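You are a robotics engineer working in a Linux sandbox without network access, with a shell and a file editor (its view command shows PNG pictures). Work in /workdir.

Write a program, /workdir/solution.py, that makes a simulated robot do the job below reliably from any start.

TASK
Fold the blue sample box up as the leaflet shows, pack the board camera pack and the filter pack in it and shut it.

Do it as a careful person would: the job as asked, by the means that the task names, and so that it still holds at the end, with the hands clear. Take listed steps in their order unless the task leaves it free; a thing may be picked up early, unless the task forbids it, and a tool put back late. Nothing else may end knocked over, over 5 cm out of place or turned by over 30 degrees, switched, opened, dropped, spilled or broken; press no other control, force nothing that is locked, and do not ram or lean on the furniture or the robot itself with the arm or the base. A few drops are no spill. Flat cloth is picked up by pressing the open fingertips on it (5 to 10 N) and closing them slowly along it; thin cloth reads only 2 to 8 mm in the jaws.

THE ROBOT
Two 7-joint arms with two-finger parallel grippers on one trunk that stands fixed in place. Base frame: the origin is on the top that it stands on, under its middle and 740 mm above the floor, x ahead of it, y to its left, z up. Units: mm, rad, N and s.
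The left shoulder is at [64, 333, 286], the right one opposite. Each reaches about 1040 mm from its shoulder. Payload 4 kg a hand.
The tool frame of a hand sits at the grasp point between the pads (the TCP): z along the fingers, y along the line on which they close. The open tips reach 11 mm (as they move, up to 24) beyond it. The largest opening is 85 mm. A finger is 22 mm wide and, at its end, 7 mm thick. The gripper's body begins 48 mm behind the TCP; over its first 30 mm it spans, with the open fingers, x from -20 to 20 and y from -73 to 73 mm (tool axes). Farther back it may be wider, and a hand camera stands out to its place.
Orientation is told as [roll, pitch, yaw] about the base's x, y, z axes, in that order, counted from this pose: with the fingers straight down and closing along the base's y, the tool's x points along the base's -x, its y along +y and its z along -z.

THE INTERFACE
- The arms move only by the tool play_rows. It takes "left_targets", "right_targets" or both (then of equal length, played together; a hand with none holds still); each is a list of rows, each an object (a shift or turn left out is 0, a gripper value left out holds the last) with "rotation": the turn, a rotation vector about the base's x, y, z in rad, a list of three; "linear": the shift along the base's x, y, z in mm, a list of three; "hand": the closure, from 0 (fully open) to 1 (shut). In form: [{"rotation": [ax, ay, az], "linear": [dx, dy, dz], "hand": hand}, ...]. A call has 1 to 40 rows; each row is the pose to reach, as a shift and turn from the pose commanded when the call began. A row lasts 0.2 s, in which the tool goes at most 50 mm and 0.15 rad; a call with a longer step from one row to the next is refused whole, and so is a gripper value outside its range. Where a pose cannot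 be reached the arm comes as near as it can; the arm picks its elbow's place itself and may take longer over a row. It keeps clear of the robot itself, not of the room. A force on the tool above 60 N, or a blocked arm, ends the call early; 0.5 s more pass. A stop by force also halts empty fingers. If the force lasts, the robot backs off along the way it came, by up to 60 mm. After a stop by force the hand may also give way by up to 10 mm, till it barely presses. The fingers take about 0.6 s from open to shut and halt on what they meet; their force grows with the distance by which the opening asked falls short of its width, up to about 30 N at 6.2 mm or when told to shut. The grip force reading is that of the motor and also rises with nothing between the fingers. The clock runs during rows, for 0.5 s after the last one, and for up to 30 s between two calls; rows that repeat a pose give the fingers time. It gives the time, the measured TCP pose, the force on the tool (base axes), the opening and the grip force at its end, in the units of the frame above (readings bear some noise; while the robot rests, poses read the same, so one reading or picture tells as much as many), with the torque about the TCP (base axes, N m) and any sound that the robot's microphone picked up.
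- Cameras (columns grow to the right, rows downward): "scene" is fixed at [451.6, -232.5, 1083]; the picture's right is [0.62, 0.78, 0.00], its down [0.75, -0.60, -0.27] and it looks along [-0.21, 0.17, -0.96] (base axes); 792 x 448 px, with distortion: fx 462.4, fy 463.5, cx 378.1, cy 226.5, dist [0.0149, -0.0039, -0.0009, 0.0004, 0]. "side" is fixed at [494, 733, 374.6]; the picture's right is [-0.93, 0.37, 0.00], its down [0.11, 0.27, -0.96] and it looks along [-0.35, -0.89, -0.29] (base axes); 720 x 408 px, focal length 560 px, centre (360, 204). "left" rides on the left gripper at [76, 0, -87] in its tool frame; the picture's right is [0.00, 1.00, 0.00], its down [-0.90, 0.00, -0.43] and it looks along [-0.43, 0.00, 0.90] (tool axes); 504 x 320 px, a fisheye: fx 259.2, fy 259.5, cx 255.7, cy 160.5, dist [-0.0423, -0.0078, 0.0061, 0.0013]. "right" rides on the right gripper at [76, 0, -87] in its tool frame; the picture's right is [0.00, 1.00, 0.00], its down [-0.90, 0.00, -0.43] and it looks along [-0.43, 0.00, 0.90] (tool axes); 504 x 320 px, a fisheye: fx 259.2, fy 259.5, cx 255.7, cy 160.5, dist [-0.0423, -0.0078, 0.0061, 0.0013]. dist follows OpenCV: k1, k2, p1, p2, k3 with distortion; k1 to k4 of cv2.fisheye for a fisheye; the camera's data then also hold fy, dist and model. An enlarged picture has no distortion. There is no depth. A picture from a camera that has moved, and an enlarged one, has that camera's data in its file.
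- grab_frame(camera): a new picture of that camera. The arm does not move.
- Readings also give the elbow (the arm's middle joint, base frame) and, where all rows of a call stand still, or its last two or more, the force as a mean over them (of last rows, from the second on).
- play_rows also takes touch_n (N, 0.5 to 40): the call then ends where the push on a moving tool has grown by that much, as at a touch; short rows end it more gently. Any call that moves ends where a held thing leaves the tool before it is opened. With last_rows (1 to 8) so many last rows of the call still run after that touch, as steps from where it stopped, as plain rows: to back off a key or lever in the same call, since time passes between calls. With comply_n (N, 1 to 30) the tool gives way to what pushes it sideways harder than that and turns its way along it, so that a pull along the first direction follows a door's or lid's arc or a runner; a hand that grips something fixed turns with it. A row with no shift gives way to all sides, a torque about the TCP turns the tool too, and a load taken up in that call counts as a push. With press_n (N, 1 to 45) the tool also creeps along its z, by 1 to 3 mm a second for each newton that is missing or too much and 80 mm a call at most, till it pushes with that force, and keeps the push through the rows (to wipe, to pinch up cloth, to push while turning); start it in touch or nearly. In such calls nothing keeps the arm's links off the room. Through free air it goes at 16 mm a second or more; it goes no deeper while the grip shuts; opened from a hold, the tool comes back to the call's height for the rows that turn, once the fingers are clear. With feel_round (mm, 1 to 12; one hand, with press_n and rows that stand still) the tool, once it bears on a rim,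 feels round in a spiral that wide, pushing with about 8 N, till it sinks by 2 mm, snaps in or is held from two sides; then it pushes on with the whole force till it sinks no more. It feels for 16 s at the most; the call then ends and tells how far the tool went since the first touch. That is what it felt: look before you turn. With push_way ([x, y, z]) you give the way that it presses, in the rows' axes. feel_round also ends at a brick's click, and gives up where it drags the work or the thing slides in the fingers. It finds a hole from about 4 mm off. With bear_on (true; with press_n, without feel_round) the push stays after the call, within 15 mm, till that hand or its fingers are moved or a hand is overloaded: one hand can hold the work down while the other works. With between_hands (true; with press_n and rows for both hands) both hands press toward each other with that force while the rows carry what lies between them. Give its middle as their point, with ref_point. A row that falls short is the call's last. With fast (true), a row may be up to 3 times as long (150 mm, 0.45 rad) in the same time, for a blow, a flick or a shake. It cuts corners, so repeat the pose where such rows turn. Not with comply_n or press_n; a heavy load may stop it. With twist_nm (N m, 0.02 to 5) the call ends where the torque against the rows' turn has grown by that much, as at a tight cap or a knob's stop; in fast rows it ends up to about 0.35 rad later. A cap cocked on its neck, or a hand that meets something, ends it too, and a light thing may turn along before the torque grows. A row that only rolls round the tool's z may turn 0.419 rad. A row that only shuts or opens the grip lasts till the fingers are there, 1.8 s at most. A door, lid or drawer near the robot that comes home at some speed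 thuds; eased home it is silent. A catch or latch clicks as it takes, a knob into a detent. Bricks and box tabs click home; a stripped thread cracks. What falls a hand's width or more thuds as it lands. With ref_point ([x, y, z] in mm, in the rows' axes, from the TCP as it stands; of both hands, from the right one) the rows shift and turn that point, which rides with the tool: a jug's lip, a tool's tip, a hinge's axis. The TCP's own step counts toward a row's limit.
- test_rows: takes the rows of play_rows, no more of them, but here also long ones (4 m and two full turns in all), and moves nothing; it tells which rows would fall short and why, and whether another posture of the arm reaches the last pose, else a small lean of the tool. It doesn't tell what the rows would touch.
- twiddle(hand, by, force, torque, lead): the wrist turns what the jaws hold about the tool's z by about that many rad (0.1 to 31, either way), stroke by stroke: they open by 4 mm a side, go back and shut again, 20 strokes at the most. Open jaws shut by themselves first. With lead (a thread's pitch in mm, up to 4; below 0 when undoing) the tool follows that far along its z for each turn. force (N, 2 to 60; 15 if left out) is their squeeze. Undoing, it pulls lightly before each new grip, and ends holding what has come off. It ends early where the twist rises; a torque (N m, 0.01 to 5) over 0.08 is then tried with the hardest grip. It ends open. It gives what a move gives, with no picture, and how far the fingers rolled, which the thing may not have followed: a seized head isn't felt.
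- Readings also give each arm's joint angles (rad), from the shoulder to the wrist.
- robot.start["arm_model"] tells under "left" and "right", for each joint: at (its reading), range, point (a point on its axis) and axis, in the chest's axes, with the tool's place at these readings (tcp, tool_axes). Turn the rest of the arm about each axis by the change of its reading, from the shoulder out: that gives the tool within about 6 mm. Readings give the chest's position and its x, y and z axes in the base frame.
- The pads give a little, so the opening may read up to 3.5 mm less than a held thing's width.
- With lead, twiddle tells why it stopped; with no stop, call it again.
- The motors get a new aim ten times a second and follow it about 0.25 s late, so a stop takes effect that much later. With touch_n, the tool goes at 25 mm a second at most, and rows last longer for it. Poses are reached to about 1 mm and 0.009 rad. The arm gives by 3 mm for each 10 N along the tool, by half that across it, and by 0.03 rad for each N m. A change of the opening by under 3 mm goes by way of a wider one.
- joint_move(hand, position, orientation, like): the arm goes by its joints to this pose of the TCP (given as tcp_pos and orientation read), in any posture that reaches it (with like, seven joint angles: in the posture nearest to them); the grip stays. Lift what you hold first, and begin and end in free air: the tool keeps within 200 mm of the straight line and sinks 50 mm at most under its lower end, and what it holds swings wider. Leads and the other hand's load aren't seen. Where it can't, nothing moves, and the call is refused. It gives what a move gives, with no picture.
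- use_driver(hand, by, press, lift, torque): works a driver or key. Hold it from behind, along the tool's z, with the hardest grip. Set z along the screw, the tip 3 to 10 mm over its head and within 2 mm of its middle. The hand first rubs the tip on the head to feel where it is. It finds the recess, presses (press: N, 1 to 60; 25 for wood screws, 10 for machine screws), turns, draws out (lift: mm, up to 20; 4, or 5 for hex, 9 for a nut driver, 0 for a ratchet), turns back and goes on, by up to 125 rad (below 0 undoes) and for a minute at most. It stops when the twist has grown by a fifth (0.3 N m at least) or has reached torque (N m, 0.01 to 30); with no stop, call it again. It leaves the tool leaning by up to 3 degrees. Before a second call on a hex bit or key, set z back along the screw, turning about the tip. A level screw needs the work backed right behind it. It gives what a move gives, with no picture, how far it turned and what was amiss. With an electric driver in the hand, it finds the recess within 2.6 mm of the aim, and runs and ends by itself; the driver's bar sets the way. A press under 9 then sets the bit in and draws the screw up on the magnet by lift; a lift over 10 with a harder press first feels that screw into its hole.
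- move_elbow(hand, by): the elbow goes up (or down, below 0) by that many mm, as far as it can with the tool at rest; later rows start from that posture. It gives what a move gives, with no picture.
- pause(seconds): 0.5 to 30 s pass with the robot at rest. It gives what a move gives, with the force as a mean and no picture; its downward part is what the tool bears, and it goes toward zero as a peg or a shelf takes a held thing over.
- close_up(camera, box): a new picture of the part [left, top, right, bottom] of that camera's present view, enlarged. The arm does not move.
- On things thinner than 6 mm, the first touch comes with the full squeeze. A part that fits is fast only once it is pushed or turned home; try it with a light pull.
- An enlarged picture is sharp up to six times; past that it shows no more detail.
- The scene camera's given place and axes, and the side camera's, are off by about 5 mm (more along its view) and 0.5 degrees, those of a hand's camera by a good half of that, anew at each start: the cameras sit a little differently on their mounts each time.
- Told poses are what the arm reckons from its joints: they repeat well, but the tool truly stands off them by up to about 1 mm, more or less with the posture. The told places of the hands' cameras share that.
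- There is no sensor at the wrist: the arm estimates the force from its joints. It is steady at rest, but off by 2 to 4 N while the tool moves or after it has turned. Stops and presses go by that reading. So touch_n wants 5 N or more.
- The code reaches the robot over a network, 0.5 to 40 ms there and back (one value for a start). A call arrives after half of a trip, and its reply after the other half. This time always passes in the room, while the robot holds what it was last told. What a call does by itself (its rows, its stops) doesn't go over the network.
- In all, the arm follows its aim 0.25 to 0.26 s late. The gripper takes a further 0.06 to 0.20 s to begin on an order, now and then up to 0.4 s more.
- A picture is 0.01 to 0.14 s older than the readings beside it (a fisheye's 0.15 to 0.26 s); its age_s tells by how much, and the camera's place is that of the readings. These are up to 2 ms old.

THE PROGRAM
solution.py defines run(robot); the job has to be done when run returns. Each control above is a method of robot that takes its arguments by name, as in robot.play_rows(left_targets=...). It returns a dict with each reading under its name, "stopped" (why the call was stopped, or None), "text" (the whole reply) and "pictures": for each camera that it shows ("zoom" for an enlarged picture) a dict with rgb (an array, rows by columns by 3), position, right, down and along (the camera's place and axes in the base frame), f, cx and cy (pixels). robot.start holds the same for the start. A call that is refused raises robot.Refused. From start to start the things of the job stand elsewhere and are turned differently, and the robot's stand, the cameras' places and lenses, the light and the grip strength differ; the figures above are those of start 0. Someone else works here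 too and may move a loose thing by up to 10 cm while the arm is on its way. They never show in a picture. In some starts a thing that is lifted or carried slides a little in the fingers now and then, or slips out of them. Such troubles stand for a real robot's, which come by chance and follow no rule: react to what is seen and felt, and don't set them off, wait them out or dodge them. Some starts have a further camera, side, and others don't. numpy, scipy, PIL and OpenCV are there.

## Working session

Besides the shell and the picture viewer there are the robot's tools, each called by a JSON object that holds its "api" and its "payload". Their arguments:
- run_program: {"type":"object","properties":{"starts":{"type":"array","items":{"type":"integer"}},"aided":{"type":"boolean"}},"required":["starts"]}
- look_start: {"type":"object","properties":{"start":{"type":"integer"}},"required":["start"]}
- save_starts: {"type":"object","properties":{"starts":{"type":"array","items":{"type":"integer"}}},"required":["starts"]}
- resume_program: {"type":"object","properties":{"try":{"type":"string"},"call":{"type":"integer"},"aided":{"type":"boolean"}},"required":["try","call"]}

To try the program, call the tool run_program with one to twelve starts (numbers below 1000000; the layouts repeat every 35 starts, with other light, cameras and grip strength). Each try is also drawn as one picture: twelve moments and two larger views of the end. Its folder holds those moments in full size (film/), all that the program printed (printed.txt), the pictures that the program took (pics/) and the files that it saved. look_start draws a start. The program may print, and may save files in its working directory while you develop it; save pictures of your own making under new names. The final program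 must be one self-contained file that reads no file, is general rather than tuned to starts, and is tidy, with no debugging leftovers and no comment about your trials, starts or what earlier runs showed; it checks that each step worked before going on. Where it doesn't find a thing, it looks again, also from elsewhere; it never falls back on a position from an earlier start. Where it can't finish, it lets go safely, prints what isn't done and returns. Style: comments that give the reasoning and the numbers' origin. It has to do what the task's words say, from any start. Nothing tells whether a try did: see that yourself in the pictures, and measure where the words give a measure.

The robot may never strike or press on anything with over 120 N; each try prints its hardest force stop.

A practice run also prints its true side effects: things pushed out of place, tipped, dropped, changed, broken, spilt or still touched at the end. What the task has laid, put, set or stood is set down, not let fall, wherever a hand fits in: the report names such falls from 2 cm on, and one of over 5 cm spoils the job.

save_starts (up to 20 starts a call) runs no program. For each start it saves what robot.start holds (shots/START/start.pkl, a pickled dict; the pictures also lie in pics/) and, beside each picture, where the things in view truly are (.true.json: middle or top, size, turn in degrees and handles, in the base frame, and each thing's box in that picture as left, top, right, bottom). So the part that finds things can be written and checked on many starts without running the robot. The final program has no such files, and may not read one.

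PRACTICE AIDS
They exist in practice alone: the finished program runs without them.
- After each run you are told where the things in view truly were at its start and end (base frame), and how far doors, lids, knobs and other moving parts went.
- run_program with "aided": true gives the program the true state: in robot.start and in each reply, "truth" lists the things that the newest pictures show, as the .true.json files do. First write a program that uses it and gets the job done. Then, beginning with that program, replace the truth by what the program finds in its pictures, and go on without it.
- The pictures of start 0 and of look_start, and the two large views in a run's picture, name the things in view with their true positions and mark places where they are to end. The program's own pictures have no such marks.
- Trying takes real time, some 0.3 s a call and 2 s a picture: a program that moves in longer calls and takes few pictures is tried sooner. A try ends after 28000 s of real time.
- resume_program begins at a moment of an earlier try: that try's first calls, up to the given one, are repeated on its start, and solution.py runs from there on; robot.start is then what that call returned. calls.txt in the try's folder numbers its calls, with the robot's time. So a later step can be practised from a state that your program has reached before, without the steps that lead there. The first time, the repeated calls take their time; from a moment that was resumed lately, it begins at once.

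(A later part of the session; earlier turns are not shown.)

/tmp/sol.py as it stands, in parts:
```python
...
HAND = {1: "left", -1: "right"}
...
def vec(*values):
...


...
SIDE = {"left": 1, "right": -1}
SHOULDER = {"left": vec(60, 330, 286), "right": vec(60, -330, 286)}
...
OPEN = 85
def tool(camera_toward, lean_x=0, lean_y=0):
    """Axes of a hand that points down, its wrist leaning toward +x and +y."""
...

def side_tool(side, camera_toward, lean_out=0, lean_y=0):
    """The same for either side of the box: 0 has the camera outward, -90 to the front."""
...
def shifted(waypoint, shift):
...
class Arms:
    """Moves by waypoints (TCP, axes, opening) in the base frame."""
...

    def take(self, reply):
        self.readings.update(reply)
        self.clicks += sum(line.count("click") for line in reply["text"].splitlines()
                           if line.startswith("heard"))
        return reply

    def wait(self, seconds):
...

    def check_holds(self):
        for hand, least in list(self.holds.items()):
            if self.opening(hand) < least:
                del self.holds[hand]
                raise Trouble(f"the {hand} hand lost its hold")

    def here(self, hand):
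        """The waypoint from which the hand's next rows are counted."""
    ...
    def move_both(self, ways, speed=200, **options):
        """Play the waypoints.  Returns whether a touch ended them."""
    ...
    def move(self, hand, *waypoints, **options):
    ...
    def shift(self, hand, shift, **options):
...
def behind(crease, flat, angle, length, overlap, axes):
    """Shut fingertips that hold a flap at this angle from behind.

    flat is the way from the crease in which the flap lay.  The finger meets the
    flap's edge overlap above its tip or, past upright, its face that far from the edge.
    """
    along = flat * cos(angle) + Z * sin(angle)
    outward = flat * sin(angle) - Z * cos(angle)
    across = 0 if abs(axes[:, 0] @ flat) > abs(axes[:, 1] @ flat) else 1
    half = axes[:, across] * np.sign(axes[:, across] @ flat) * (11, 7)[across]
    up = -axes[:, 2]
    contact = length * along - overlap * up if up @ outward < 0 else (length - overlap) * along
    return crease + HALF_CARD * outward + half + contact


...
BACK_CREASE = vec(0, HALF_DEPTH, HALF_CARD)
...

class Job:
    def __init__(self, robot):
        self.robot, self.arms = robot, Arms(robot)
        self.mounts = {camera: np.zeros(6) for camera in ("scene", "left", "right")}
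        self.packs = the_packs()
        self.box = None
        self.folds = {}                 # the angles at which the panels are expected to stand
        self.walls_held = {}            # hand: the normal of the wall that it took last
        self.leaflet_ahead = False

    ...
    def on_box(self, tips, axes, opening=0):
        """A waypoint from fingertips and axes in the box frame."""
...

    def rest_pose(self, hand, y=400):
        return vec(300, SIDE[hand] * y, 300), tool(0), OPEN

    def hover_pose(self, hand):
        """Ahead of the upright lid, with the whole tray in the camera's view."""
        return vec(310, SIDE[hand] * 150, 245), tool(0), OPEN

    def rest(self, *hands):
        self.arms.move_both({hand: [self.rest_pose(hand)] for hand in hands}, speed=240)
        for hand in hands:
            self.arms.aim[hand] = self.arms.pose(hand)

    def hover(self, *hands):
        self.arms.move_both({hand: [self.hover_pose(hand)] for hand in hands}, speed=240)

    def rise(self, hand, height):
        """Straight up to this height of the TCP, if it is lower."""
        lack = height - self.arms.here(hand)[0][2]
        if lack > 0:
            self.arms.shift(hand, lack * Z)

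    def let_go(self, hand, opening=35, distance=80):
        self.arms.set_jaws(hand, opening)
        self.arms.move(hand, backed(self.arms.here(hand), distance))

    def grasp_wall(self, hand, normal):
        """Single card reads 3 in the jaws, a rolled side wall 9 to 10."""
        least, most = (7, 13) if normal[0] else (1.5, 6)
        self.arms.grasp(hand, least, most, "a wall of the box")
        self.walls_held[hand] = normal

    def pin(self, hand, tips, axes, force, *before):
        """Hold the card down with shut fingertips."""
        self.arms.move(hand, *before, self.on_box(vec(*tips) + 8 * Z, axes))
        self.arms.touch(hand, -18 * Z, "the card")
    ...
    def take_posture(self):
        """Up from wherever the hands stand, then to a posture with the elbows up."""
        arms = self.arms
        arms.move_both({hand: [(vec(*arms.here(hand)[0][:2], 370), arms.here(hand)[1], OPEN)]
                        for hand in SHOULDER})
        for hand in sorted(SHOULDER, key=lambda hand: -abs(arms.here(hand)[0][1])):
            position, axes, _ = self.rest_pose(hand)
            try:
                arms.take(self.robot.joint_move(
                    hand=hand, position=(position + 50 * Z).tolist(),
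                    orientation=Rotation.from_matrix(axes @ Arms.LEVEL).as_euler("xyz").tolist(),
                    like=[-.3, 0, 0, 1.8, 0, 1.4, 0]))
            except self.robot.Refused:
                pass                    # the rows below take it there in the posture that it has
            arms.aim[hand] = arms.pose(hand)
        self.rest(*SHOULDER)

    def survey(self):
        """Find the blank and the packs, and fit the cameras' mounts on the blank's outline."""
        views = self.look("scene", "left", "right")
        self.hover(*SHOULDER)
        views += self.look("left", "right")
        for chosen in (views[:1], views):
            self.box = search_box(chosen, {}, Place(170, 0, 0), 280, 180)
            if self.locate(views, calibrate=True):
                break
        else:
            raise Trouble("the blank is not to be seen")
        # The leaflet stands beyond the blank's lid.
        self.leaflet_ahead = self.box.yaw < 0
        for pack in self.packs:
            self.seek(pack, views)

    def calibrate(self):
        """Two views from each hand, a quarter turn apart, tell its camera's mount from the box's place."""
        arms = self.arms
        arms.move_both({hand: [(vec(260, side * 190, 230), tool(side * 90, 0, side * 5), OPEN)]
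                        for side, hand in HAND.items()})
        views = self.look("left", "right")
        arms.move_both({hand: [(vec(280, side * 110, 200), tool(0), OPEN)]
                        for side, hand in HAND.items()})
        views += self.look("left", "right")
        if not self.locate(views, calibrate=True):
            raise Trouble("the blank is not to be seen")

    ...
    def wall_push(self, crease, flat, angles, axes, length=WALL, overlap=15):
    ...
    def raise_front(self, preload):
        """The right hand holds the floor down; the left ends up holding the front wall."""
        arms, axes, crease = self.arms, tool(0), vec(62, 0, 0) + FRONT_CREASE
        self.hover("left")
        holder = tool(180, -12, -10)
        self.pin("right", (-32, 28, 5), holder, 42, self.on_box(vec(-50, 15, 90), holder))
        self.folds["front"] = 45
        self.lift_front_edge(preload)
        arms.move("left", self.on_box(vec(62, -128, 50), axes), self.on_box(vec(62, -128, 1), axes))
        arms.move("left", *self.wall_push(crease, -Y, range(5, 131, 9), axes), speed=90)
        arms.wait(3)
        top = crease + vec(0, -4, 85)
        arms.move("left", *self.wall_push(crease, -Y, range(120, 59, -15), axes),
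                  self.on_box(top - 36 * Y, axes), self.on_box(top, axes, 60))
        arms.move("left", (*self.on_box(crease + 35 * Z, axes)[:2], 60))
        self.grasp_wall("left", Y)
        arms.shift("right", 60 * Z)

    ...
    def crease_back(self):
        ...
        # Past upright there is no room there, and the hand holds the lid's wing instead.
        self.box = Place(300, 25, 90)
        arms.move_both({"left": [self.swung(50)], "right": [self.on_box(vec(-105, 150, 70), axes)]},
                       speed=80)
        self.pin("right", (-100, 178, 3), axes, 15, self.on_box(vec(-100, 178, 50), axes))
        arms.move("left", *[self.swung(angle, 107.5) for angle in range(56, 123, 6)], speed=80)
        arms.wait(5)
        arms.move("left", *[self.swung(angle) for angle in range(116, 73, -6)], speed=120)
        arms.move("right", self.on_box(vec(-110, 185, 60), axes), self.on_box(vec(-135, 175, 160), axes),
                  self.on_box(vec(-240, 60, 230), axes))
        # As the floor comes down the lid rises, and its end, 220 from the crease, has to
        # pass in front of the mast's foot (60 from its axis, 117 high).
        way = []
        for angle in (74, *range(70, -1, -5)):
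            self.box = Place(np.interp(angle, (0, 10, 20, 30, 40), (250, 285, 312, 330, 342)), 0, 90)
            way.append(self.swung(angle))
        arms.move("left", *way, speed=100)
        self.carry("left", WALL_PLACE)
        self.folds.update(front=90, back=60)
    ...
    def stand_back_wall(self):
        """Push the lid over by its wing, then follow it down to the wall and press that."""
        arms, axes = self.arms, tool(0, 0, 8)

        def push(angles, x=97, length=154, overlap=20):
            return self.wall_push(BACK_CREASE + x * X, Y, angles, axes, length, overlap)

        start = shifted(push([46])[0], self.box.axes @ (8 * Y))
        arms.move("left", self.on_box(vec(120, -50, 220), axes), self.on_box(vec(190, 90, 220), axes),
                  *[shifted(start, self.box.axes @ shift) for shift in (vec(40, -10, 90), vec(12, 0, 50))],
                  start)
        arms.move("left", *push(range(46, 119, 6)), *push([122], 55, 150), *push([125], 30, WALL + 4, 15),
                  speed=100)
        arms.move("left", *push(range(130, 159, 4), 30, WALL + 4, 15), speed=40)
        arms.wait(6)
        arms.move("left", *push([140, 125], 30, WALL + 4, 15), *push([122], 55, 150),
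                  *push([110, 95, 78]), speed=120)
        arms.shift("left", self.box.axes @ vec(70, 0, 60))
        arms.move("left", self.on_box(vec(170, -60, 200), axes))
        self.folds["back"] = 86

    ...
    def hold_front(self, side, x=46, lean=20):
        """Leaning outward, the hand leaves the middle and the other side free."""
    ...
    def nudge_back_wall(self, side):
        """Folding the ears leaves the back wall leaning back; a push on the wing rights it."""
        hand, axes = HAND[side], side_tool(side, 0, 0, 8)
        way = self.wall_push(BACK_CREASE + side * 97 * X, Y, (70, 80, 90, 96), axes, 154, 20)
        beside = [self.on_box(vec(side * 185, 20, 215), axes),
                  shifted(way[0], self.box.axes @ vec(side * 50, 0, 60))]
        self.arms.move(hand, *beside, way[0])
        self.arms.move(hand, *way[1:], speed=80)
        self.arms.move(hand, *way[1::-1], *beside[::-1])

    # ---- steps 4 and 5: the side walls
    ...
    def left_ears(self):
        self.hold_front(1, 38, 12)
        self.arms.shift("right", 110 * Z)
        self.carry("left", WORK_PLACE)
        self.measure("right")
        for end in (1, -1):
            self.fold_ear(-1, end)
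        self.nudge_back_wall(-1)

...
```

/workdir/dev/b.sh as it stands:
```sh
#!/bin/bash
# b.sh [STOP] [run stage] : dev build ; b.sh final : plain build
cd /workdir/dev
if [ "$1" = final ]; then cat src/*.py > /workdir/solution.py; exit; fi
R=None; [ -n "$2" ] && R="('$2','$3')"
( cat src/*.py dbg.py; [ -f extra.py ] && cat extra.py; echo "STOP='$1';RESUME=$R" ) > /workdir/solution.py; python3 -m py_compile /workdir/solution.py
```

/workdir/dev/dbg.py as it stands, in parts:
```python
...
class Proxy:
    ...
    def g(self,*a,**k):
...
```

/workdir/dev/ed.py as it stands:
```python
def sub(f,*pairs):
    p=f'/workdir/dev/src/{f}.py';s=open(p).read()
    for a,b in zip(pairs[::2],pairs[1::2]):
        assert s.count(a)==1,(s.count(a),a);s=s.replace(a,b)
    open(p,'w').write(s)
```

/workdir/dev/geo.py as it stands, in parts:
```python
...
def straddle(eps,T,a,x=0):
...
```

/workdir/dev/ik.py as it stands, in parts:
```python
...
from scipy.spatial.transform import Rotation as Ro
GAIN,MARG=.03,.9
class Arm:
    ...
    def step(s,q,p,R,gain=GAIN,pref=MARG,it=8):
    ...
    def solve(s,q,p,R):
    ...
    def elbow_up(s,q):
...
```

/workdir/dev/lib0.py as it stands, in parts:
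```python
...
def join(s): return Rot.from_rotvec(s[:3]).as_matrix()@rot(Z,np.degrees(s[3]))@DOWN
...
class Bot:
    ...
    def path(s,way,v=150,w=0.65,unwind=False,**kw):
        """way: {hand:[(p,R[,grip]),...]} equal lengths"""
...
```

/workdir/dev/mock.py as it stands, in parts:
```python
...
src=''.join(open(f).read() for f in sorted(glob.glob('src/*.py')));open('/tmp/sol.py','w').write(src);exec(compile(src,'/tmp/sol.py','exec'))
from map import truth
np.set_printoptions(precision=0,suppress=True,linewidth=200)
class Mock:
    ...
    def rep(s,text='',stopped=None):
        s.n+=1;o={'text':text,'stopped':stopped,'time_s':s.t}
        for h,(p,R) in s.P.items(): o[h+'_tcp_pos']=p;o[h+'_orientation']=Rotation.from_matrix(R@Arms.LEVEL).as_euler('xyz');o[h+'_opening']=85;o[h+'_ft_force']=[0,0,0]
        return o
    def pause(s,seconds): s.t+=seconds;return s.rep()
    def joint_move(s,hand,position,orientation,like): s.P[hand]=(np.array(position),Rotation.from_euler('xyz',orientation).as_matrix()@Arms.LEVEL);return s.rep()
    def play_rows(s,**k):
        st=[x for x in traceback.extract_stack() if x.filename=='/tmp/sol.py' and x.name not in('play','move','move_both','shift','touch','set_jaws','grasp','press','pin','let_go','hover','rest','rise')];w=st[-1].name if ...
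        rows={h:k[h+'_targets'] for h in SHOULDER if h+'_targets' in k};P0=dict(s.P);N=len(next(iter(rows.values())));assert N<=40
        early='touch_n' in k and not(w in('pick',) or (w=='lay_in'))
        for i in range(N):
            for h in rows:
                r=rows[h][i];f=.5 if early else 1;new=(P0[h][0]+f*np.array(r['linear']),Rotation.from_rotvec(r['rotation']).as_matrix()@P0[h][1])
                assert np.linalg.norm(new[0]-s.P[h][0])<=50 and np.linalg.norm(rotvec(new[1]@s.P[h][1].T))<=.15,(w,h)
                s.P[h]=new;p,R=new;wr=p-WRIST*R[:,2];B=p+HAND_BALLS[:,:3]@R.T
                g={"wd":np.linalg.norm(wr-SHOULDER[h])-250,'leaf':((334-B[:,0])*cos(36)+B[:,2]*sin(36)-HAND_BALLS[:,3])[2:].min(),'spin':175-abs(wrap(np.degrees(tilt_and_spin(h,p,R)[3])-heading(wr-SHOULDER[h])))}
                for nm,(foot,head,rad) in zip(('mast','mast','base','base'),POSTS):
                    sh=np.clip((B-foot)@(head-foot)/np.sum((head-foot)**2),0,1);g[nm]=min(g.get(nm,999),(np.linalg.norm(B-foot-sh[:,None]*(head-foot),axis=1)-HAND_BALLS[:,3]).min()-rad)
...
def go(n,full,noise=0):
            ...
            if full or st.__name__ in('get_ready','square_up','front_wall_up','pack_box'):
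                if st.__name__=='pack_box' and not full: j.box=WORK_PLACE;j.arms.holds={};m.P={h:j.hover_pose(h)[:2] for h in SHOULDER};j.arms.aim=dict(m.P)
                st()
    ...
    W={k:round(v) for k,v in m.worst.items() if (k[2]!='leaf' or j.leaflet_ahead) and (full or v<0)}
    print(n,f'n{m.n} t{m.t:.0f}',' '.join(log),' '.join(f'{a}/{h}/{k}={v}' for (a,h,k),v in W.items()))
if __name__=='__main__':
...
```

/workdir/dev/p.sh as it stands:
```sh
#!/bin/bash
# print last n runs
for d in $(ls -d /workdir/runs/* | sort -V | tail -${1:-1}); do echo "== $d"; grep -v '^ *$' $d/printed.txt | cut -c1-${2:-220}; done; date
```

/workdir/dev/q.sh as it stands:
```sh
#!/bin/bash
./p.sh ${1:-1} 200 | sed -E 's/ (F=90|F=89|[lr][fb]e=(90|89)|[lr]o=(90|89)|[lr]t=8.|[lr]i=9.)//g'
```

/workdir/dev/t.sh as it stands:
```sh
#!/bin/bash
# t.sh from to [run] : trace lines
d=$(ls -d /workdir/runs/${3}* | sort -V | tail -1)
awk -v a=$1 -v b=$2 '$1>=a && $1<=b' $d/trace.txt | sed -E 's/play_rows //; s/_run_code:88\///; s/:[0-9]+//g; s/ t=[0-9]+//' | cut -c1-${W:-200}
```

```bash
cd /workdir/dev; sed -i 's/GAIN,MARG=.03,.9/GAIN,MARG=.1,.6/' ik.py; cat > /tmp/e.py <<'EOF'
from ed import sub
sub('4_job','''    def rest_pose(self, hand, y=400):
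        return vec(300, SIDE[hand] * y, 300), tool(0), OPEN

    def hover_pose(self, hand):
        """Ahead of the upright lid, with the whole tray in the camera's view."""
        return vec(310, SIDE[hand] * 150, 245), tool(0), OPEN

    def rest(self, *hands):
        self.arms.move_both({hand: [self.rest_pose(hand)] for hand in hands}, speed=240)
        for hand in hands:
            self.arms.aim[hand] = self.arms.pose(hand)

    def hover(self, *hands):
        self.arms.move_both({hand: [self.hover_pose(hand)] for hand in hands}, speed=240)
''','''    def rest(self, *hands):
        self.wait_at({hand: waiting_pose(hand, 360, 420) for hand in hands})

    def hover(self, *hands):
        """Ahead of the upright lid, with the whole tray in the camera's view."""
        self.wait_at({hand: waiting_pose(hand, 320, 150) for hand in hands})

    def wait_at(self, poses):
        """Go to these poses, and take the chance to bring the elbows back up.

        An elbow drifts from move to move till a joint meets its stop.  When it is up,
        the third joint reads zero; the second is negative if the shoulder has swung round.
        """
        arms = self.arms
        ways = {hand: [pose] for hand, pose in poses.items()
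                if np.linalg.norm(arms.here(hand)[0] - pose[0]) > 3}
        if ways:
            arms.move_both(ways, speed=240)
        for hand, pose in poses.items():
            joints = arms.joints(hand)
            if joints[1] < 0 or abs(joints[2]) > 100:
                arms.move(hand, waiting_pose(hand, 400, 420), speed=240)
                arms.reset_posture(hand, waiting_pose(hand, 400, 420))
                arms.move(hand, pose, speed=240)
            elif abs(joints[2]) > 30:
                arms.raise_elbow(hand)
''','''        arms.move_both({hand: [(vec(*arms.here(hand)[0][:2], 370), arms.here(hand)[1], OPEN)]
                        for hand in SHOULDER})
        for hand in sorted(SHOULDER, key=lambda hand: -abs(arms.here(hand)[0][1])):
            position, axes, _ = self.rest_pose(hand)
            try:
                arms.take(self.robot.joint_move(
                    hand=hand, position=(position + 50 * Z).tolist(),
                    orientation=Rotation.from_matrix(axes @ Arms.LEVEL).as_euler("xyz").tolist(),
                    like=[-.3, 0, 0, 1.8, 0, 1.4, 0]))
            except self.robot.Refused:
                pass                    # the rows below take it there in the posture that it has
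            arms.aim[hand] = arms.pose(hand)
''','''        arms.move_both({hand: [(vec(*arms.here(hand)[0][:2], 370), arms.here(hand)[1], OPEN)]
                        for hand in SHOULDER})
        for hand in sorted(SHOULDER, key=lambda hand: -abs(arms.here(hand)[0][1])):
            arms.reset_posture(hand, shifted(waiting_pose(hand, 400, 420), 100 * Z))
''','''class Job:
''','''def waiting_pose(hand, x, y):
    """Leaning out keeps the upper arm off the vertical, where the shoulder would swing round."""
    return vec(x, SIDE[hand] * y, 245), tool(0, 10), OPEN


class Job:
''')
sub('3_arms','''    def take(self, reply):
''','''    def joints(self, hand):
        return np.degrees(self.readings[hand + "_joint angles"])

    def take(self, reply):
''','''    def check_holds(self):
''','''    def reset_posture(self, hand, waypoint):
        """By the joints to a pose ahead of the shoulder, with the elbow up."""
        orientation = Rotation.from_matrix(waypoint[1] @ self.LEVEL).as_euler("xyz")
        try:
            self.take(self.robot.joint_move(hand=hand, position=waypoint[0].tolist(),
                                            orientation=orientation.tolist(),
                                            like=[-.2, .2, 0, 1.8, 0, 1.3, .2]))
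        except self.robot.Refused:
            pass                        # it goes on in the posture that it has
        self.aim[hand] = self.pose(hand)

    def raise_elbow(self, hand):
        try:
            self.take(self.robot.move_elbow(hand=hand, by=200))
        except self.robot.Refused:
            pass                        # it is as high as it gets
        self.aim[hand] = self.pose(hand)

    def check_holds(self):
''')
s=open('mock.py').read()
s=s.replace("from map import truth","from map import truth\nfrom ik import Arm")
s=s.replace("s.hh={}\n","s.hh={};s.A={h:Arm(s.start['arm_model'][h]) for h in SHOULDER};s.q={h:np.array(s.start[h+'_joint angles']) for h in SHOULDER};s.ev=[]\n")
s=s.replace("o[h+'_opening']=85;","o[h+'_opening']=85;o[h+'_joint angles']=s.q[h];")
s=s.replace("Arms.LEVEL);return s.rep()\n    def play_rows","""Arms.LEVEL);s.q[hand]=s.A[hand].elbow_up(s.A[hand].solve(np.array(like),*s.P[hand]));s.t+=7;s.ev.append(f'JM{hand[0]}@{s.stage}');return s.rep()
    def move_elbow(s,hand,by): s.q[hand]=s.A[hand].elbow_up(s.q[hand]);s.t+=2;s.ev.append('e');return s.rep()
    def play_rows""")
s=s.replace("                for nm,(foot","""                q0=s.q[h];s.q[h],err=s.A[h].step(q0,p,R);Q=np.degrees(s.q[h]);g['ikerr']=10-4*err;g['q7']=175-abs(Q[6]);g['q135']=175-abs(Q[[0,2,4]]).max();g['q6']=117-abs(Q[5])
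                if s.n>2: g['q2']=Q[1]+5
                for nm,(foot""")
s=s.replace("                st()\n","                m.stage=st.__name__;st()\n")
s=s.replace("' '.join(log),","' '.join(log),' '.join(m.ev),")
s=s.replace("m.P={h:j.hover_pose(h)[:2] for h in SHOULDER};j.arms.aim=dict(m.P)","j.arms.pressing=set();[j.arms.reset_posture(h,waiting_pose(h,320,150)) for h in SHOULDER]")
s=s.replace("'hover','rest','rise')","'rise','grasp_wall','ease','hover','rest')")
open('mock.py','w').write(s)
EOF
PYTHONPATH=. python3 /tmp/e.py; time python3 mock.py "[32]" full; python3 - <<'EOF'
import sys;sys.path.insert(0,'/workdir/dev')
from mock import *
m=Mock(32)
for h in SHOULDER:
    m.stage='';m.joint_move(h,*[waiting_pose(h,400,420)[0],Rotation.from_matrix(waiting_pose(h,400,420)[1]@Arms.LEVEL).as_euler('xyz')],[-.2,.2,0,1.8,0,1.3,.2]);print(np.round(m.q[h]*100))
EOF
```

```text
32 n258 t527 pick(r,b,q2,40,[ 208. -333.]) pick(l,f,q2,20,[ 81. 159.]) drag[210.   0. 104.] pick(r,b,q2,20,[ 245. -372.]) pick(l,f,q2,20,[245. 372.]) JMr@get_ready JMl@get_ready JMr@walls_up e e e e calibrate/l/q2=0 calibrate/r/q2=0 raise_front/l/HH=3 crease_back/r/spin=6 crease_back/r/q7=3 crease_back/l/q7=1 crease_back/l/spin=-4 crease_back/r/q2=-12 wait_at/r/q2=-32 stand_front_wall/l/spin=6 stand_back_wall/l/q2=-31 stand_back_wall/l/q7=1 stand_back_wall/l/spin=-4 nudge_back_wall/r/q2=-7 nudge_back_wall/r/spin=3 nudge_back_wall/r/q7=0 nudge_back_wall/r/ikerr=-138 hold_front/r/q2=-3 nudge_back_wall/l/q2=-7 nudge_back_wall/l/spin=3 nudge_back_wall/l/q7=0 nudge_back_wall/l/ikerr=-138 wait_at/l/q2=-5 fold_wing/l/q2=4 fold_wing/r/q2=5 crease_tuck/r/q2=3 crease_tuck/r/q7=0 press_rim/l/wd=2 shut/l/wd=3
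[-18.  29.   6. 174.   2. 128.  23.]
[-18.  29.   6. 174.   2. 128.  23.]
real	0m6.901s
user	0m6.938s
sys	0m0.108s
```

```bash
cd /workdir/dev; cat > /tmp/e.py <<'EOF'
from ed import sub
sub('4_job','''[(vec(260, side * 190, 230), tool(side * 90, 0, side * 5), OPEN)]''','''[(vec(280, side * 170, 210), tool(side * 90, 10), OPEN)]''',
'''[(vec(280, side * 110, 200), tool(0), OPEN)]''','''[(vec(280, side * 110, 180), tool(0, 5), OPEN)]''',
'''    across = 0 if abs(axes[:, 0] @ flat) > abs(axes[:, 1] @ flat) else 1
    half = axes[:, across] * np.sign(axes[:, across] @ flat) * (11, 7)[across]
    up = -axes[:, 2]
''','''    corner = axes[:, :2] @ (np.sign(np.round(flat @ axes[:, :2], 3)) * (11, 7))
    half = flat * (corner @ flat) + Z * corner[2]
    up = -axes[:, 2]
''')
sub('5_fold','''        arms.move("right", self.on_box(vec(-110, 185, 60), axes), self.on_box(vec(-135, 175, 160), axes),
                  self.on_box(vec(-240, 60, 230), axes))
''','''        arms.move("right", self.on_box(vec(-108, 182, 60), axes),
                  *[self.on_box(tips, tool(195, 0, -12)) for tips in ((-125, 165, 140), (-235, -20, 150))])
''',
'''        arms, axes = self.arms, tool(0, 0, 8)

        def push(angles, x=97, length=154, overlap=20):
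            return self.wall_push(BACK_CREASE + x * X, Y, angles, axes, length, overlap)

        start = shifted(push([46])[0], self.box.axes @ (8 * Y))
        arms.move("left", self.on_box(vec(120, -50, 220), axes), self.on_box(vec(190, 90, 220), axes),
                  *[shifted(start, self.box.axes @ shift) for shift in (vec(40, -10, 90), vec(12, 0, 50))],
                  start)
''','''        arms, passing = self.arms, tool(-22, -10)

        def push(angles, x=97, length=154, overlap=20):
            """Close to the robot the hand is turned, or the last joint would meet its stop."""
            return [self.wall_push(BACK_CREASE + x * X, Y, [angle],
                                   tool(np.interp(angle, (80, 110), (-22, 0)), 0, 8), length, overlap)[0]
                    for angle in angles]

        arms.move("left", self.on_box(vec(125, -40, 150), passing), self.on_box(vec(125, 165, 150), passing),
                  shifted(push([46])[0], self.box.axes @ vec(12, 4, 20)))
''',
'''        arms.shift("left", self.box.axes @ vec(70, 0, 60))
        arms.move("left", self.on_box(vec(170, -60, 200), axes))
''','''        arms.move("left", self.on_box(vec(130, 100, 160), passing), self.on_box(vec(140, -40, 170), passing))
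''',
'''        hand, axes = HAND[side], side_tool(side, 0, 0, 8)
        way = self.wall_push(BACK_CREASE + side * 97 * X, Y, (70, 80, 90, 96), axes, 154, 20)
        beside = [self.on_box(vec(side * 185, 20, 215), axes),
                  shifted(way[0], self.box.axes @ vec(side * 50, 0, 60))]
        self.arms.move(hand, *beside, way[0])
        self.arms.move(hand, *way[1:], speed=80)
        self.arms.move(hand, *way[1::-1], *beside[::-1])
''','''        def straddle(y, x=115, z=131):
            return self.on_box(vec(side * x, y, z), side_tool(side, 0), OPEN)

        hand = HAND[side]
        self.arms.move(hand, straddle(-40, 130, 170), straddle(70, 125, 165), straddle(70))
        # The back finger, 42 behind the middle, takes the lid to 99.
        self.arms.move(hand, straddle(-8), speed=80)
        self.arms.wait(1)
        self.arms.move(hand, straddle(40), straddle(40, 125, 170), straddle(-40, 130, 180), speed=120)
''',
'''        self.hold_front(1, 38, 12)
''','''        self.hover("left")
        self.hold_front(1, 38, 12)
''','''        self.hover("left")
        self.hold_front(-1)
''','''        self.hover(*SHOULDER)
        self.hold_front(-1)
''')
EOF
PYTHONPATH=. python3 /tmp/e.py; python3 mock.py "[32]" full; python3 mock.py "[33]" full
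```

```text
32 n258 t525 pick(r,b,q2,40,[ 208. -333.]) pick(l,f,q2,20,[ 81. 159.]) drag[210.   0. 104.] pick(r,b,q2,20,[ 245. -372.]) pick(l,f,q2,20,[245. 372.]) JMr@get_ready JMl@get_ready e e e e e raise_front/l/HH=3 crease_back/r/spin=6 crease_back/r/q7=4 crease_back/l/q7=1 crease_back/l/spin=-4 stand_front_wall/l/spin=6 stand_back_wall/l/spin=4 stand_back_wall/l/q7=2 stand_back_wall/l/mast=5 nudge_back_wall/r/q2=6 nudge_back_wall/l/q2=6 fold_wing/l/q2=4 fold_wing/r/q2=5 crease_tuck/r/q2=3 crease_tuck/r/q7=2 press_rim/l/wd=2 shut/l/wd=3
33 n315 t642 pick(r,f,q2,30,[ 191. -206.]) push[ 70. 193. -52.] drag[ 32.  27. -52.] push[110.  78.  -2.] drag[73.  5. -2.] push[ 77. 116.  58.] drag[122.  31.  58.] push[150. 125.  88.] drag[194.   0.  88.] pick(l,b,q0,20,[224. 469.]) pick(r,f,q1,40,[ 170. -400.]) pick(r,f,q2,20,[ 245. -372.]) JMl@get_ready JMr@get_ready e e e e e raise_front/l/leaf=-4 raise_front/l/HH=3 crease_back/r/spin=6 crease_back/r/q7=6 crease_back/l/spin=-4 crease_back/l/q7=7 stand_front_wall/l/spin=6 stand_front_wall/l/leaf=6 stand_back_wall/l/spin=4 stand_back_wall/l/q7=3 stand_back_wall/l/mast=5 fold_ear/r/leaf=-9 nudge_back_wall/r/q2=6 fold_ear/l/leaf=-9 nudge_back_wall/l/q2=6 slide_pack/l/leaf=4 pick/r/leaf=7 hold_side/r/leaf=2 carry/r/leaf=-11 fold_wing/l/q2=4 hold_side/l/leaf=-11 wings/r/leaf=-11 carry/l/leaf=-11 fold_wing/r/q2=5 crease_tuck/r/q2=3 crease_tuck/r/q7=0 shut/l/leaf=-11 press_rim/l/wd=2 shut/l/wd=3
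```

```bash
cd /workdir/dev; ./b.sh '' 036 front_wall_up
```

```text
(no output)
```

{"api": "resume_program", "payload": {"try": "036_start32", "call": 50, "aided": true}}

```text
start 32: the program ran to its end; ended at 692 s after 283 calls; force stops 0; side effects: none; picture: runs/040_start32/film.png
truly, at the start (base frame, mm): blue sample box middle [251.0, -30.0, 2.0], turned 104.0 degrees; board camera pack middle [208.0, -333.0, 10.0], turned -120.0 degrees; blue sample box inside top [247.0, -31.0, 3.0], turned 104.0 degrees; filter pack middle [81.0, 159.0, 9.0], turned 98.0 degrees; blue sample box front wall middle [333.0, -10.0, 2.0], turned to 0.0 degrees (shut 90.0, open 0.0); blue sample box right front ear middle [307.0, 95.0, 2.0], turned to -0.0 degrees (shut 90.0, open 0.0); blue sample box left front ear middle [357.0, -116.0, 2.0], turned to -0.0 degrees (shut 90.0, open 0.0)
truly, at the end (base frame, mm): blue sample box middle [270.0, 38.0, 2.0], turned 91.0 degrees; board camera pack middle [265.0, 87.0, 13.0], turned -175.0 degrees; blue sample box inside top [266.0, 38.0, 3.0], turned 91.0 degrees; filter pack middle [265.0, 17.0, 12.0], turned -180.0 degrees; blue sample box right lid wing middle [268.0, 113.0, 83.0], turned to 95.1 degrees (shut 90.0, open 0.0); blue sample box right wall top middle [269.0, 123.0, 63.0], turned to 79.7 degrees (shut 90.0, open 0.0); blue sample box right front ear middle [299.0, 123.0, 31.0], turned to 89.5 degrees (shut 90.0, open 0.0); blue sample box right outer wall middle [269.0, 126.0, 32.0], turned to 89.6 degrees (shut 90.0, open 0.0); blue sample box right inner wall middle [269.0, 119.0, 34.0], turned to 99.5 degrees (shut 90.0, open 0.0); blue sample box right back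 ear middle [238.0, 122.0, 31.0], turned to 89.5 degrees (shut 90.0, open 0.0); blue sample box tuck flap middle [317.0, 38.0, 131.0], turned to 53.2 degrees (shut 90.0, open 0.0); blue sample box lid middle [253.0, 37.0, 99.0], turned to 46.3 degrees (shut 90.0, open 0.0); blue sample box left wall top middle [271.0, -48.0, 63.0], turned to 81.1 degrees (shut 90.0, open 0.0); blue sample box left lid wing middle [270.0, -38.0, 83.0], turned to 94.7 degrees (shut 90.0, open 0.0); blue sample box left front ear middle [301.0, -47.0, 31.0], turned to 89.5 degrees (shut 90.0, open 0.0); blue sample box left outer wall middle [271.0, -51.0, 32.0], turned to 89.6 degrees (shut 90.0, open 0.0)
truly, parts that move: blue sample box front wall turns from 90 (shut) to 0 (open) degrees: 0 at the start, -8.4 to 146.1 on the way, 90 at the end; blue sample box right front ear turns from 90 (shut) to 0 (open) degrees: -0 at the start, -21.7 to 148.5 on the way, 89.5 at the end; blue sample box left front ear turns from 90 (shut) to 0 (open) degrees: -0 at the start, -21.7 to 149.8 on the way, 89.5 at the end; blue sample box left outer wall turns from 90 (shut) to 0 (open) degrees: 0.2 at the start, -0.8 to 90.4 on the way, 89.6 at the end; blue sample box left wall top turns from 90 (shut) to 0 (open) degrees: 0.1 at the start, -0.3 to 85 on the way, 81.1 at the end; blue sample box left inner wall turns from 90 (shut) to 0 (open) degrees: 0 at the start, 0 to 109.6 on the way, 98.1 at the end; blue sample box right outer wall turns from 90 (shut) to 0 (open) degrees: 0.1 at the start, -0.3 to 90.4 on the way, 89.6 at the end; blue sample box right wall top turns from 90 (shut) to 0 (open) degrees: -0.1 at the start, -0.1 to 84 on the way, 79.7 at the end
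```

```bash
cd /workdir/dev; ./q.sh
```

```text
== /workdir/runs/040_start32
[50] == front_wall_up real0 t=106 box(218 -14 2)104,0 
[68] == crease_back real47 t=139 box(217 -14 2)104,0
[88] == walls_up real127 t=178 box(229 1 2)90,0 B=58
  [90] locate False (230.0 0.0 90.0) err(1.0 -1.0 0.0) f0
  [94] locate True (228.7 1.8 90.0) err(-0.3 0.8 0.0) f33
[112] == left_ears real244 t=238 box(227 1 2)91,0 rfe=-7 lfe=-7 rbe=-18 lbe=-18 L=1
   [114] >> left hand out of reach, approached as far as the arm can: row 1
  [121] locate True (250.1 -0.5 89.9) err(0.1 0.5 -0.1) f14
[133] == right_ears real359 t=295 box(250 0 2)90,0 B=88 rfe=-7 lfe=88 rbe=-18 lbe=84 L=1 lw=1
   [137] >> left hand out of reach, approached as far as the arm can: row 1
   [138] >> right hand out of reach, approached as far as the arm can: row 1
   [141] >> left hand out of reach, approached as far as the arm can: row 1
  [142] locate True (249.7 0.2 89.9) err(-0.3 1.2 -0.1) f17
[154] == right_side real453 t=350 box(250 -1 2)90,0 B=88 rfe=87 lfe=88 lbe=83 L=1 rw=1 lw=1
   [156] >> left hand out of reach, approached as far as the arm can: row 1
  [157] locate True (250.2 0.0 89.9) err(0.2 1.0 -0.1) f18
   [159] >> left hand out of reach, approached as far as the arm can: row 1
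   [171] >> heard: click, click
  seat_side 63.1
[177] == left_side real542 t=393 box(250 0 2)90,0 B=84 lfe=88 lbe=83 rw=1 lw=1
  [179] locate True (249.5 2.1 89.9) err(-0.5 2.1 -0.1) f37
   [181] >> right hand out of reach, approached as far as the arm can: row 1
   [193] >> heard: click, click
  seat_side 64.1
[201] == pack_box real612 t=434 box(249 2 2)90,0 rw=1 lw=1
  [204] locate True (249.6 2.0 89.4) err(0.6 -0.0 -0.6) f45
   [206] >> left hand out of reach, approached as far as the arm can: row 1
  [208] spot board  True (242 -372 179) ('(243 -372 10)', 180.0)
Trying again: the board camera pack met the box
   [220] >> right hand out of reach, approached as far as the arm can: row 1
   [221] >> left hand out of reach, approached as far as the arm can: row 1
  [224] spot board  True (243 -185 -177) ('(244 -187 10)', -176.0)
  [226] spot board  True (244 -188 -177) ('(244 -187 10)', -176.0)
Trying again: the left hand did not get hold of the board camera pack
   [233] >> left hand out of reach, approached as far as the arm can: row 1
  [235] spot board  True (175 -183 -176) ('(176 -183 10)', -176.0)
Trying again: the board camera pack has been moved
   [239] >> left hand out of reach, approached as far as the arm can: row 1
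  [241] spot board  True (175 -183 -177) ('(176 -183 10)', -176.0)
  [255] locate True (248.7 2.7 88.4) err(-1.3 -1.3 -1.6) f15
  [257] spot filter True (244 372 180) ('(245 372 9)', 180.0)
  [267] locate True (249.3 -2.4 88.1) err(-0.7 -2.4 -0.9) f16
[267] == wings real746 t=553 box(250 0 2)89,0 B=84 rw=1
  [272] locate True (267.2 -40.8 90.0) err(-0.8 -1.8 -0.0) f31
  [290] locate True (263.4 40.0 90.0) err(-1.6 -0.0 -0.0) f33
[300] == tuck real876 t=632 box(265 40 2)90,0 B=87 ri=100 L=-1 rw=95 lw=95
[309] == shut real910 t=649 box(267 40 2)90,0 B=87 ri=100 L=-1 rw=95 lw=95 T=35
   [316] >> right hand out of reach, approached as far as the arm can: row 1
  [317] locate True (267.9 38.9 90.2) err(-0.1 -0.1 0.2) f26
  shut_lid 76.0
   [326] >> stopped in row 2 (left hand): the held thing left the tool; the commanded pose is now the measured one
   [329] >> right hand out of reach, approached as far as the arm can: row 1
  [331] locate True (269.7 37.3 90.4) err(-0.3 -0.7 -0.6) f39
[333] END real992 t=692 L(360 420 245) F(-2 -0 0) o85 R(360 -420 245) F(-2 -1 -0) o85 box(270 38 2)91,0 ri=100 L=46 rw=95 lw=95 T=53
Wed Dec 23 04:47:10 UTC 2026
```

```bash
cd /workdir/dev; W=185 ./t.sh 207 266 | sed -E 's/ (F=90|F=89|[lr][fb]e=(90|89)|[lr]o=(90|89)|[lr]t=..|[lr]i=[0-9]+)//g; s/ F=.*//'; W=300 ./t.sh 309 328 | sed -E 's/ (F=90|F=89|[lr][fb]e=(90|89)|[lr]o=(90|89)|[lr]t=..|[lr]i=[0-9]+)//g'
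```

```text
207 pack_box/pack_one/pick L(359 419 246) F(-1 -1 -2) o85 R(286 -372 130) F(-1 0 0) o78 box(249 2 2)90,0 B=84 rw=1 lw=1
208 grab_frame pack_one/pick/look L(359 419 246) F(-1 -1 -2) o85 R(286 -372 130) F(-1 0 0) o78 box(249 2 2)90,0 B=84 rw=1 lw=1
209 pack_box/pack_one/pick L(359 418 246) F(-1 -1 -2) o85 R(259 -372 59) F(1 -1 0) o78 box(249 2 2)90,0 B=84 rw=1 lw=1
210 pack_box/pack_one/pick L(359 419 246) F(-1 -1 -2) o85 R(247 -372 26) F(-1 1 0) o78 box(249 2 2)90,0 B=84 rw=1 lw=1
211 pick/grasp/set_jaws L(359 419 246) F(-1 -1 -2) o85 R(247 -372 26) F(-2 2 0) o48 box(249 2 2)90,0 B=84 rw=1 lw=1
212 pack_box/pack_one/lay_in L(359 419 246) F(-0 -2 -1) o85 R(249 22 107) F(-1 2 -1) o48 box(249 2 2)90,0 B=84 rw=1
213 pack_one/lay_in/shift L(359 419 246) F(-0 -1 -1) o85 R(249 22 44) F(1 -2 1) o48 box(249 2 2)90,0 B=84
214 pack_box/pack_one/lay_in L(359 419 246) F(0 -1 -1) o85 R(248 -187 41) F(0 -2 1) o48 box(249 2 2)90,0 B=84 lw=1
215 set_down/touch/shift L(359 419 246) F(0 -1 -2) o85 R(248 -187 41) F(0 1 1) o48 box(249 2 2)90,0 B=84 lw=1
216 lay_in/set_down/set_jaws L(359 419 246) F(0 -1 -1) o85 R(248 -187 41) F(0 2 0) o74 box(249 2 2)90,0 B=84 lw=1
217 pack_box/pack_one/withdraw L(359 419 246) F(0 -2 -1) o85 R(271 -188 107) F(1 1 -2) o74 box(249 2 2)90,0 B=84 lw=1
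218 withdraw/rise/shift L(359 419 246) F(0 -1 -1) o85 R(272 -188 240) F(-1 2 -2) o74 box(249 2 2)90,0 B=84 rw=1 lw=1
219 withdraw/rest/wait_at L(359 418 246) F(0 -1 -1) o85 R(360 -422 245) F(-0 2 -2) o84 box(249 2 2)90,0 rw=1 lw=1
220 move_elbow rest/wait_at/raise_elbow L(359 419 246) F(-0 -1 -1) o85 R(360 -420 245) F(-1 2 -2) o84 box(249 2 2)90,0 rw
221 move_elbow rest/wait_at/raise_elbow L(359 419 246) F(-0 -1 -1) o85 R(360 -420 245) F(-1 1 -2) o84 box(249 2 2)90,0 rw
222 grab_frame pack_one/seek/look L(359 419 246) F(-0 -1 -1) o85 R(360 -420 245) F(-1 1 -2) o84 box(249 2 2)90,0 rw=1 lw=
223 grab_frame pack_one/seek/look L(359 419 246) F(-0 -1 -1) o85 R(360 -420 245) F(-1 1 -2) o84 box(249 2 2)90,0 rw=1 lw=
224 grab_frame pack_one/seek/look L(359 419 246) F(-0 -1 -1) o85 R(360 -420 245) F(-1 1 -2) o84 box(249 2 2)90,0 rw=1 lw=
225 pack_box/pack_one/pick L(286 -182 130) F(-1 0 -0) o78 R(360 -420 245) F(-1 3 -1) o84 box(249 2 2)90,0 B=84 lw=1
226 grab_frame pack_one/pick/look L(286 -182 130) F(-1 0 -0) o78 R(360 -420 245) F(-1 3 -1) o84 box(249 2 2)90,0 B=84 lw=1
227 pack_box/pack_one/pick L(261 -187 60) F(-1 1 0) o78 R(360 -420 245) F(-1 3 -1) o84 box(249 2 2)90,0 B=84 lw=1
228 pack_box/pack_one/pick L(248 -187 27) F(1 -0 -0) o78 R(360 -420 245) F(-0 2 -1) o84 box(249 2 2)90,0 B=84 lw=1
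229 pick/grasp/set_jaws L(249 -187 27) F(0 -1 -1) o0 R(360 -420 245) F(-1 2 -1) o84 box(249 2 2)90,0 B=84 lw=1
230 pack_box/pack_one/withdraw L(273 -185 93) F(0 -0 -1) o0 R(360 -420 245) F(-2 2 -1) o84 box(249 2 2)90,0 B=84 lw=1
231 withdraw/rise/shift L(273 -185 239) F(-0 -0 0) o0 R(360 -420 245) F(-1 2 -0) o84 box(249 2 2)90,0 B=84 rw=1 lw=1
232 withdraw/rest/wait_at L(360 420 245) F(-1 -2 -1) o84 R(360 -420 245) F(-0 2 -1) o84 box(249 2 2)90,0 rw=1 lw=1
233 move_elbow rest/wait_at/raise_elbow L(360 420 245) F(-1 -2 -1) o84 R(360 -420 245) F(0 2 -1) o84 box(249 2 2)90,0 rw=
234 pack_box/pack_one/pick L(286 -184 130) F(-0 -1 -1) o78 R(360 -420 245) F(0 2 -0) o84 box(249 2 2)90,0 B=84 lw=1
235 grab_frame pack_one/pick/look L(286 -184 130) F(-0 -1 -1) o78 R(360 -420 245) F(0 2 -0) o84 box(249 2 2)90,0 B=84 lw=1
236 pack_box/pack_one/withdraw L(310 -183 196) F(-0 -1 -0) o78 R(360 -420 245) F(1 2 0) o84 box(249 2 2)90,0 B=84 lw=1
237 withdraw/rise/shift L(310 -184 239) F(1 -1 -2) o78 R(360 -420 245) F(1 2 0) o84 box(249 2 2)90,0 B=84 rw=1 lw=1
238 withdraw/rest/wait_at L(359 421 244) F(-0 -2 -1) o85 R(360 -420 245) F(-0 1 -1) o84 box(249 2 2)90,0 rw=1 lw=1
239 move_elbow rest/wait_at/raise_elbow L(359 421 245) F(0 -0 -0) o85 R(360 -420 245) F(-1 1 -1) o84 box(249 2 2)90,0 rw=
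240 pack_box/pack_one/pick L(218 -180 130) F(1 -1 -2) o78 R(360 -420 245) F(-1 1 -0) o84 box(249 2 2)90,0 B=84 lw=1
241 grab_frame pack_one/pick/look L(218 -180 130) F(1 -1 -2) o78 R(360 -420 245) F(-1 1 -0) o84 box(249 2 2)90,0 B=84 lw=1
242 pack_box/pack_one/pick L(193 -183 59) F(1 1 -1) o78 R(360 -420 245) F(-1 1 -0) o84 box(249 2 2)90,0 B=84
243 pack_box/pack_one/pick L(181 -183 26) F(-1 -2 2) o78 R(360 -420 245) F(-1 1 -0) o84 box(249 2 2)89,0 B=84
244 pick/grasp/set_jaws L(181 -184 27) F(-2 -1 1) o48 R(360 -420 245) F(-1 0 -0) o84 box(249 2 2)89,0 B=84
245 pack_box/pack_one/lay_in L(251 23 107) F(-3 -2 -1) o48 R(360 -420 245) F(-1 2 0) o84 box(249 2 2)89,0 B=84 rw=1
246 pack_one/lay_in/shift L(250 22 39) F(1 2 1) o48 R(360 -420 245) F(0 1 0) o84 box(249 2 2)89,0 B=84
247 set_down/touch/shift L(251 22 29) F(-0 -1 0) o48 R(360 -420 245) F(-0 1 0) o84 box(249 2 2)89,0 B=84
248 lay_in/set_down/set_jaws L(251 22 29) F(-1 -1 -1) o56 R(360 -420 245) F(-0 2 0) o84 box(250 4 2)90,0 B=84
249 pack_box/pack_one/slide_pack L(263 22 63) F(1 -2 -2) o56 R(360 -420 245) F(-0 2 -0) o84 box(250 4 2)90,0 B=84
250 pack_one/slide_pack/set_jaws L(262 22 62) F(1 -1 -2) o0 R(360 -420 245) F(-1 2 -1) o84 box(250 4 2)90,0 B=84
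251 pack_box/pack_one/slide_pack L(257 -13 33) F(2 -2 -1) o0 R(360 -420 245) F(0 2 -1) o84 box(250 4 2)90,0 B=84
252 pack_box/pack_one/slide_pack L(257 7 34) F(1 0 -1) o0 R(360 -420 245) F(-0 2 0) o84 box(250 4 2)90,0 B=84
253 pack_box/pack_one L(295 7 137) F(0 -0 -2) o0 R(360 -420 245) F(-0 1 0) o84 box(250 4 2)90,0 B=84
254 measure/hover/wait_at L(319 151 245) F(1 -2 -2) o85 R(360 -420 245) F(-1 2 0) o84 box(250 4 2)90,0 B=84 rw=1
255 grab_frame pack_box/measure/look L(319 151 245) F(1 -2 -2) o85 R(360 -420 245) F(-1 2 0) o84 box(250 4 2)90,0 B=84 rw=1
256 pack_box/pack_one/pick L(287 372 130) F(1 -1 -2) o78 R(360 -420 245) F(0 1 -1) o84 box(250 4 2)90,0 B=84 rw=1
257 grab_frame pack_one/pick/look L(287 372 130) F(1 -1 -2) o78 R(360 -420 245) F(0 1 -1) o84 box(250 4 2)90,0 B=84 rw=1
258 pack_box/pack_one/pick L(261 372 60) F(1 -1 0) o78 R(360 -420 245) F(0 1 -1) o84 box(250 4 2)90,0 B=84 rw=1
259 pack_box/pack_one/pick L(248 372 27) F(-0 1 1) o78 R(360 -420 245) F(-0 2 -1) o84 box(250 4 2)90,0 B=84 rw=1
260 pick/grasp/set_jaws L(248 372 27) F(0 1 0) o48 R(360 -420 245) F(0 2 -1) o84 box(250 4 2)90,0 B=84 rw=1
261 pack_box/pack_one/lay_in L(248 -18 107) F(-0 1 -2) o48 R(360 -420 245) F(-1 0 -1) o84 box(250 4 2)90,0 B=84
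262 pack_one/lay_in/shift L(248 -17 40) F(2 0 1) o48 R(360 -420 245) F(-1 0 -0) o84 box(250 4 2)90,0 B=84
263 set_down/touch/shift L(248 -18 35) F(-2 -0 -1) o48 R(360 -420 245) F(-1 0 0) o84 box(250 4 2)90,0 B=84
264 lay_in/set_down/set_jaws L(248 -18 35) F(-2 -0 -1) o56 R(360 -420 245) F(-1 1 -0) o84 box(250 0 2)89,0 B=84
265 pack_box/pack_one L(285 -19 137) F(-1 0 -1) o56 R(360 -420 245) F(-0 1 -0) o84 box(250 0 2)89,0 B=84
266 measure/hover/wait_at L(320 149 245) F(-1 -1 -2) o85 R(360 -420 245) F(-0 -0 -1) o84 box(250 0 2)89,0 B=84 rw=1
309 tuck/carry L(300 125 56) F(-3 -1 -1) o10 R(251 -10 258) F(-0 2 -1) o25 box(267 40 2)90,0 B=87 L=-1 rw=95 lw=95 T=35
310 shut/let_go/set_jaws L(299 125 56) F(-2 -1 -1) o35 R(251 -10 258) F(-0 3 -2) o25 box(267 40 2)90,0 B=87 L=-1 rw=95 lw=95 T=35
311 shut/let_go L(317 124 113) F(-1 -1 -1) o35 R(251 -10 258) F(-0 2 -1) o25 box(267 40 2)90,0 B=87 L=-1 rw=95 lw=95 T=35
312 shut/press_rim L(283 141 92) F(-1 -1 -0) o44 R(251 -11 258) F(0 1 -1) o25 box(267 40 2)90,0 B=87 L=-1 rw=95 lw=95 T=35
313 press_rim/touch/shift L(283 141 82) F(1 1 1) o44 R(251 -10 258) F(1 1 -1) o25 box(267 40 2)90,0 B=87 L=-1 rw=95 lw=95 T=35
314 shut/press_rim/press L(283 141 81) F(0 2 15) o44 R(251 -10 258) F(0 1 -1) o25 box(268 39 2)90,0 B=87 L=-1 rw=95 lw=95 T=35
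315 measure/hover/wait_at L(284 141 81) F(-1 4 16) o45 R(320 -150 245) F(-0 2 -1) o84 box(268 39 2)90,0 B=87 L=-1 rw=95 lw=95 T=35
316 move_elbow hover/wait_at/raise_elbow L(284 141 81) F(-1 4 16) o45 R(320 -150 244) F(-1 2 -1) o84 box(268 39 2)90,0 B=87 L=-1 rw=95 lw=95 T=35
317 grab_frame shut/measure/look L(284 141 81) F(-1 4 16) o45 R(320 -150 244) F(-1 2 -1) o84 box(268 39 2)90,0 B=87 L=-1 rw=95 lw=95 T=35
318 shut/shut_lid L(284 141 81) F(-1 4 16) o45 R(175 3 208) F(1 2 0) o50 box(268 39 2)90,0 B=87 L=-1 rw=95 lw=95 T=35
319 shut/shut_lid L(284 141 81) F(-1 4 16) o45 R(221 4 182) F(2 3 6) o50 box(268 39 2)90,0 B=88 L=12 rw=95 lw=95 T=95
320 shut/shut_lid L(284 140 81) F(-1 4 15) o45 R(295 4 133) F(4 1 4) o35 box(268 39 2)90,0 L=58 rw=95 lw=95 T=97
321 shut/shut_lid L(284 140 81) F(-1 4 15) o45 R(314 3 106) F(5 1 2) o35 box(267 39 2)89,0 L=75 rw=95 lw=95 T=84
322 shut/shut_lid L(284 140 81) F(-1 4 15) o45 R(310 3 99) F(-6 -2 20) o47 box(267 39 2)89,0 L=80 rw=95 lw=95 T=53
323 shut_lid/touch/shift L(284 140 80) F(-0 4 15) o45 R(308 4 98) F(1 -1 4) o46 box(270 38 2)91,0 L=78 rw=95 lw=95 T=58
324 pause shut/shut_lid/wait L(284 140 80) F(-1 5 16) o45 R(308 4 98) F(-0 -1 4) o45 box(270 38 2)91,0 L=78 rw=96 lw=95 T=56
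325 shut/shut_lid/shift L(284 140 80) F(-1 5 16) o45 R(307 4 156) F(-0 -1 -2) o44 box(270 38 2)91,0 B=89 L=46 rw=95 lw=95 T=53
326 shut/shift/ease L(284 140 86) F(0 0 -3) o44 R(307 4 156) F(-0 -1 -1) o44 box(270 38 2)91,0 B=89 L=46 rw=95 lw=95 T=53
327 shut/shift L(284 170 160) F(2 -0 -3) o44 R(307 4 156) F(-0 -1 -0) o44 box(270 38 2)91,0 L=46 rw=95 lw=95 T=53
328 measure/hover/wait_at L(319 150 245) F(-0 1 -2) o85 R(320 -150 245) F(-2 -0 -0) o85 box(270 38 2)91,0 L=46 rw=95 lw=95 T=53
```

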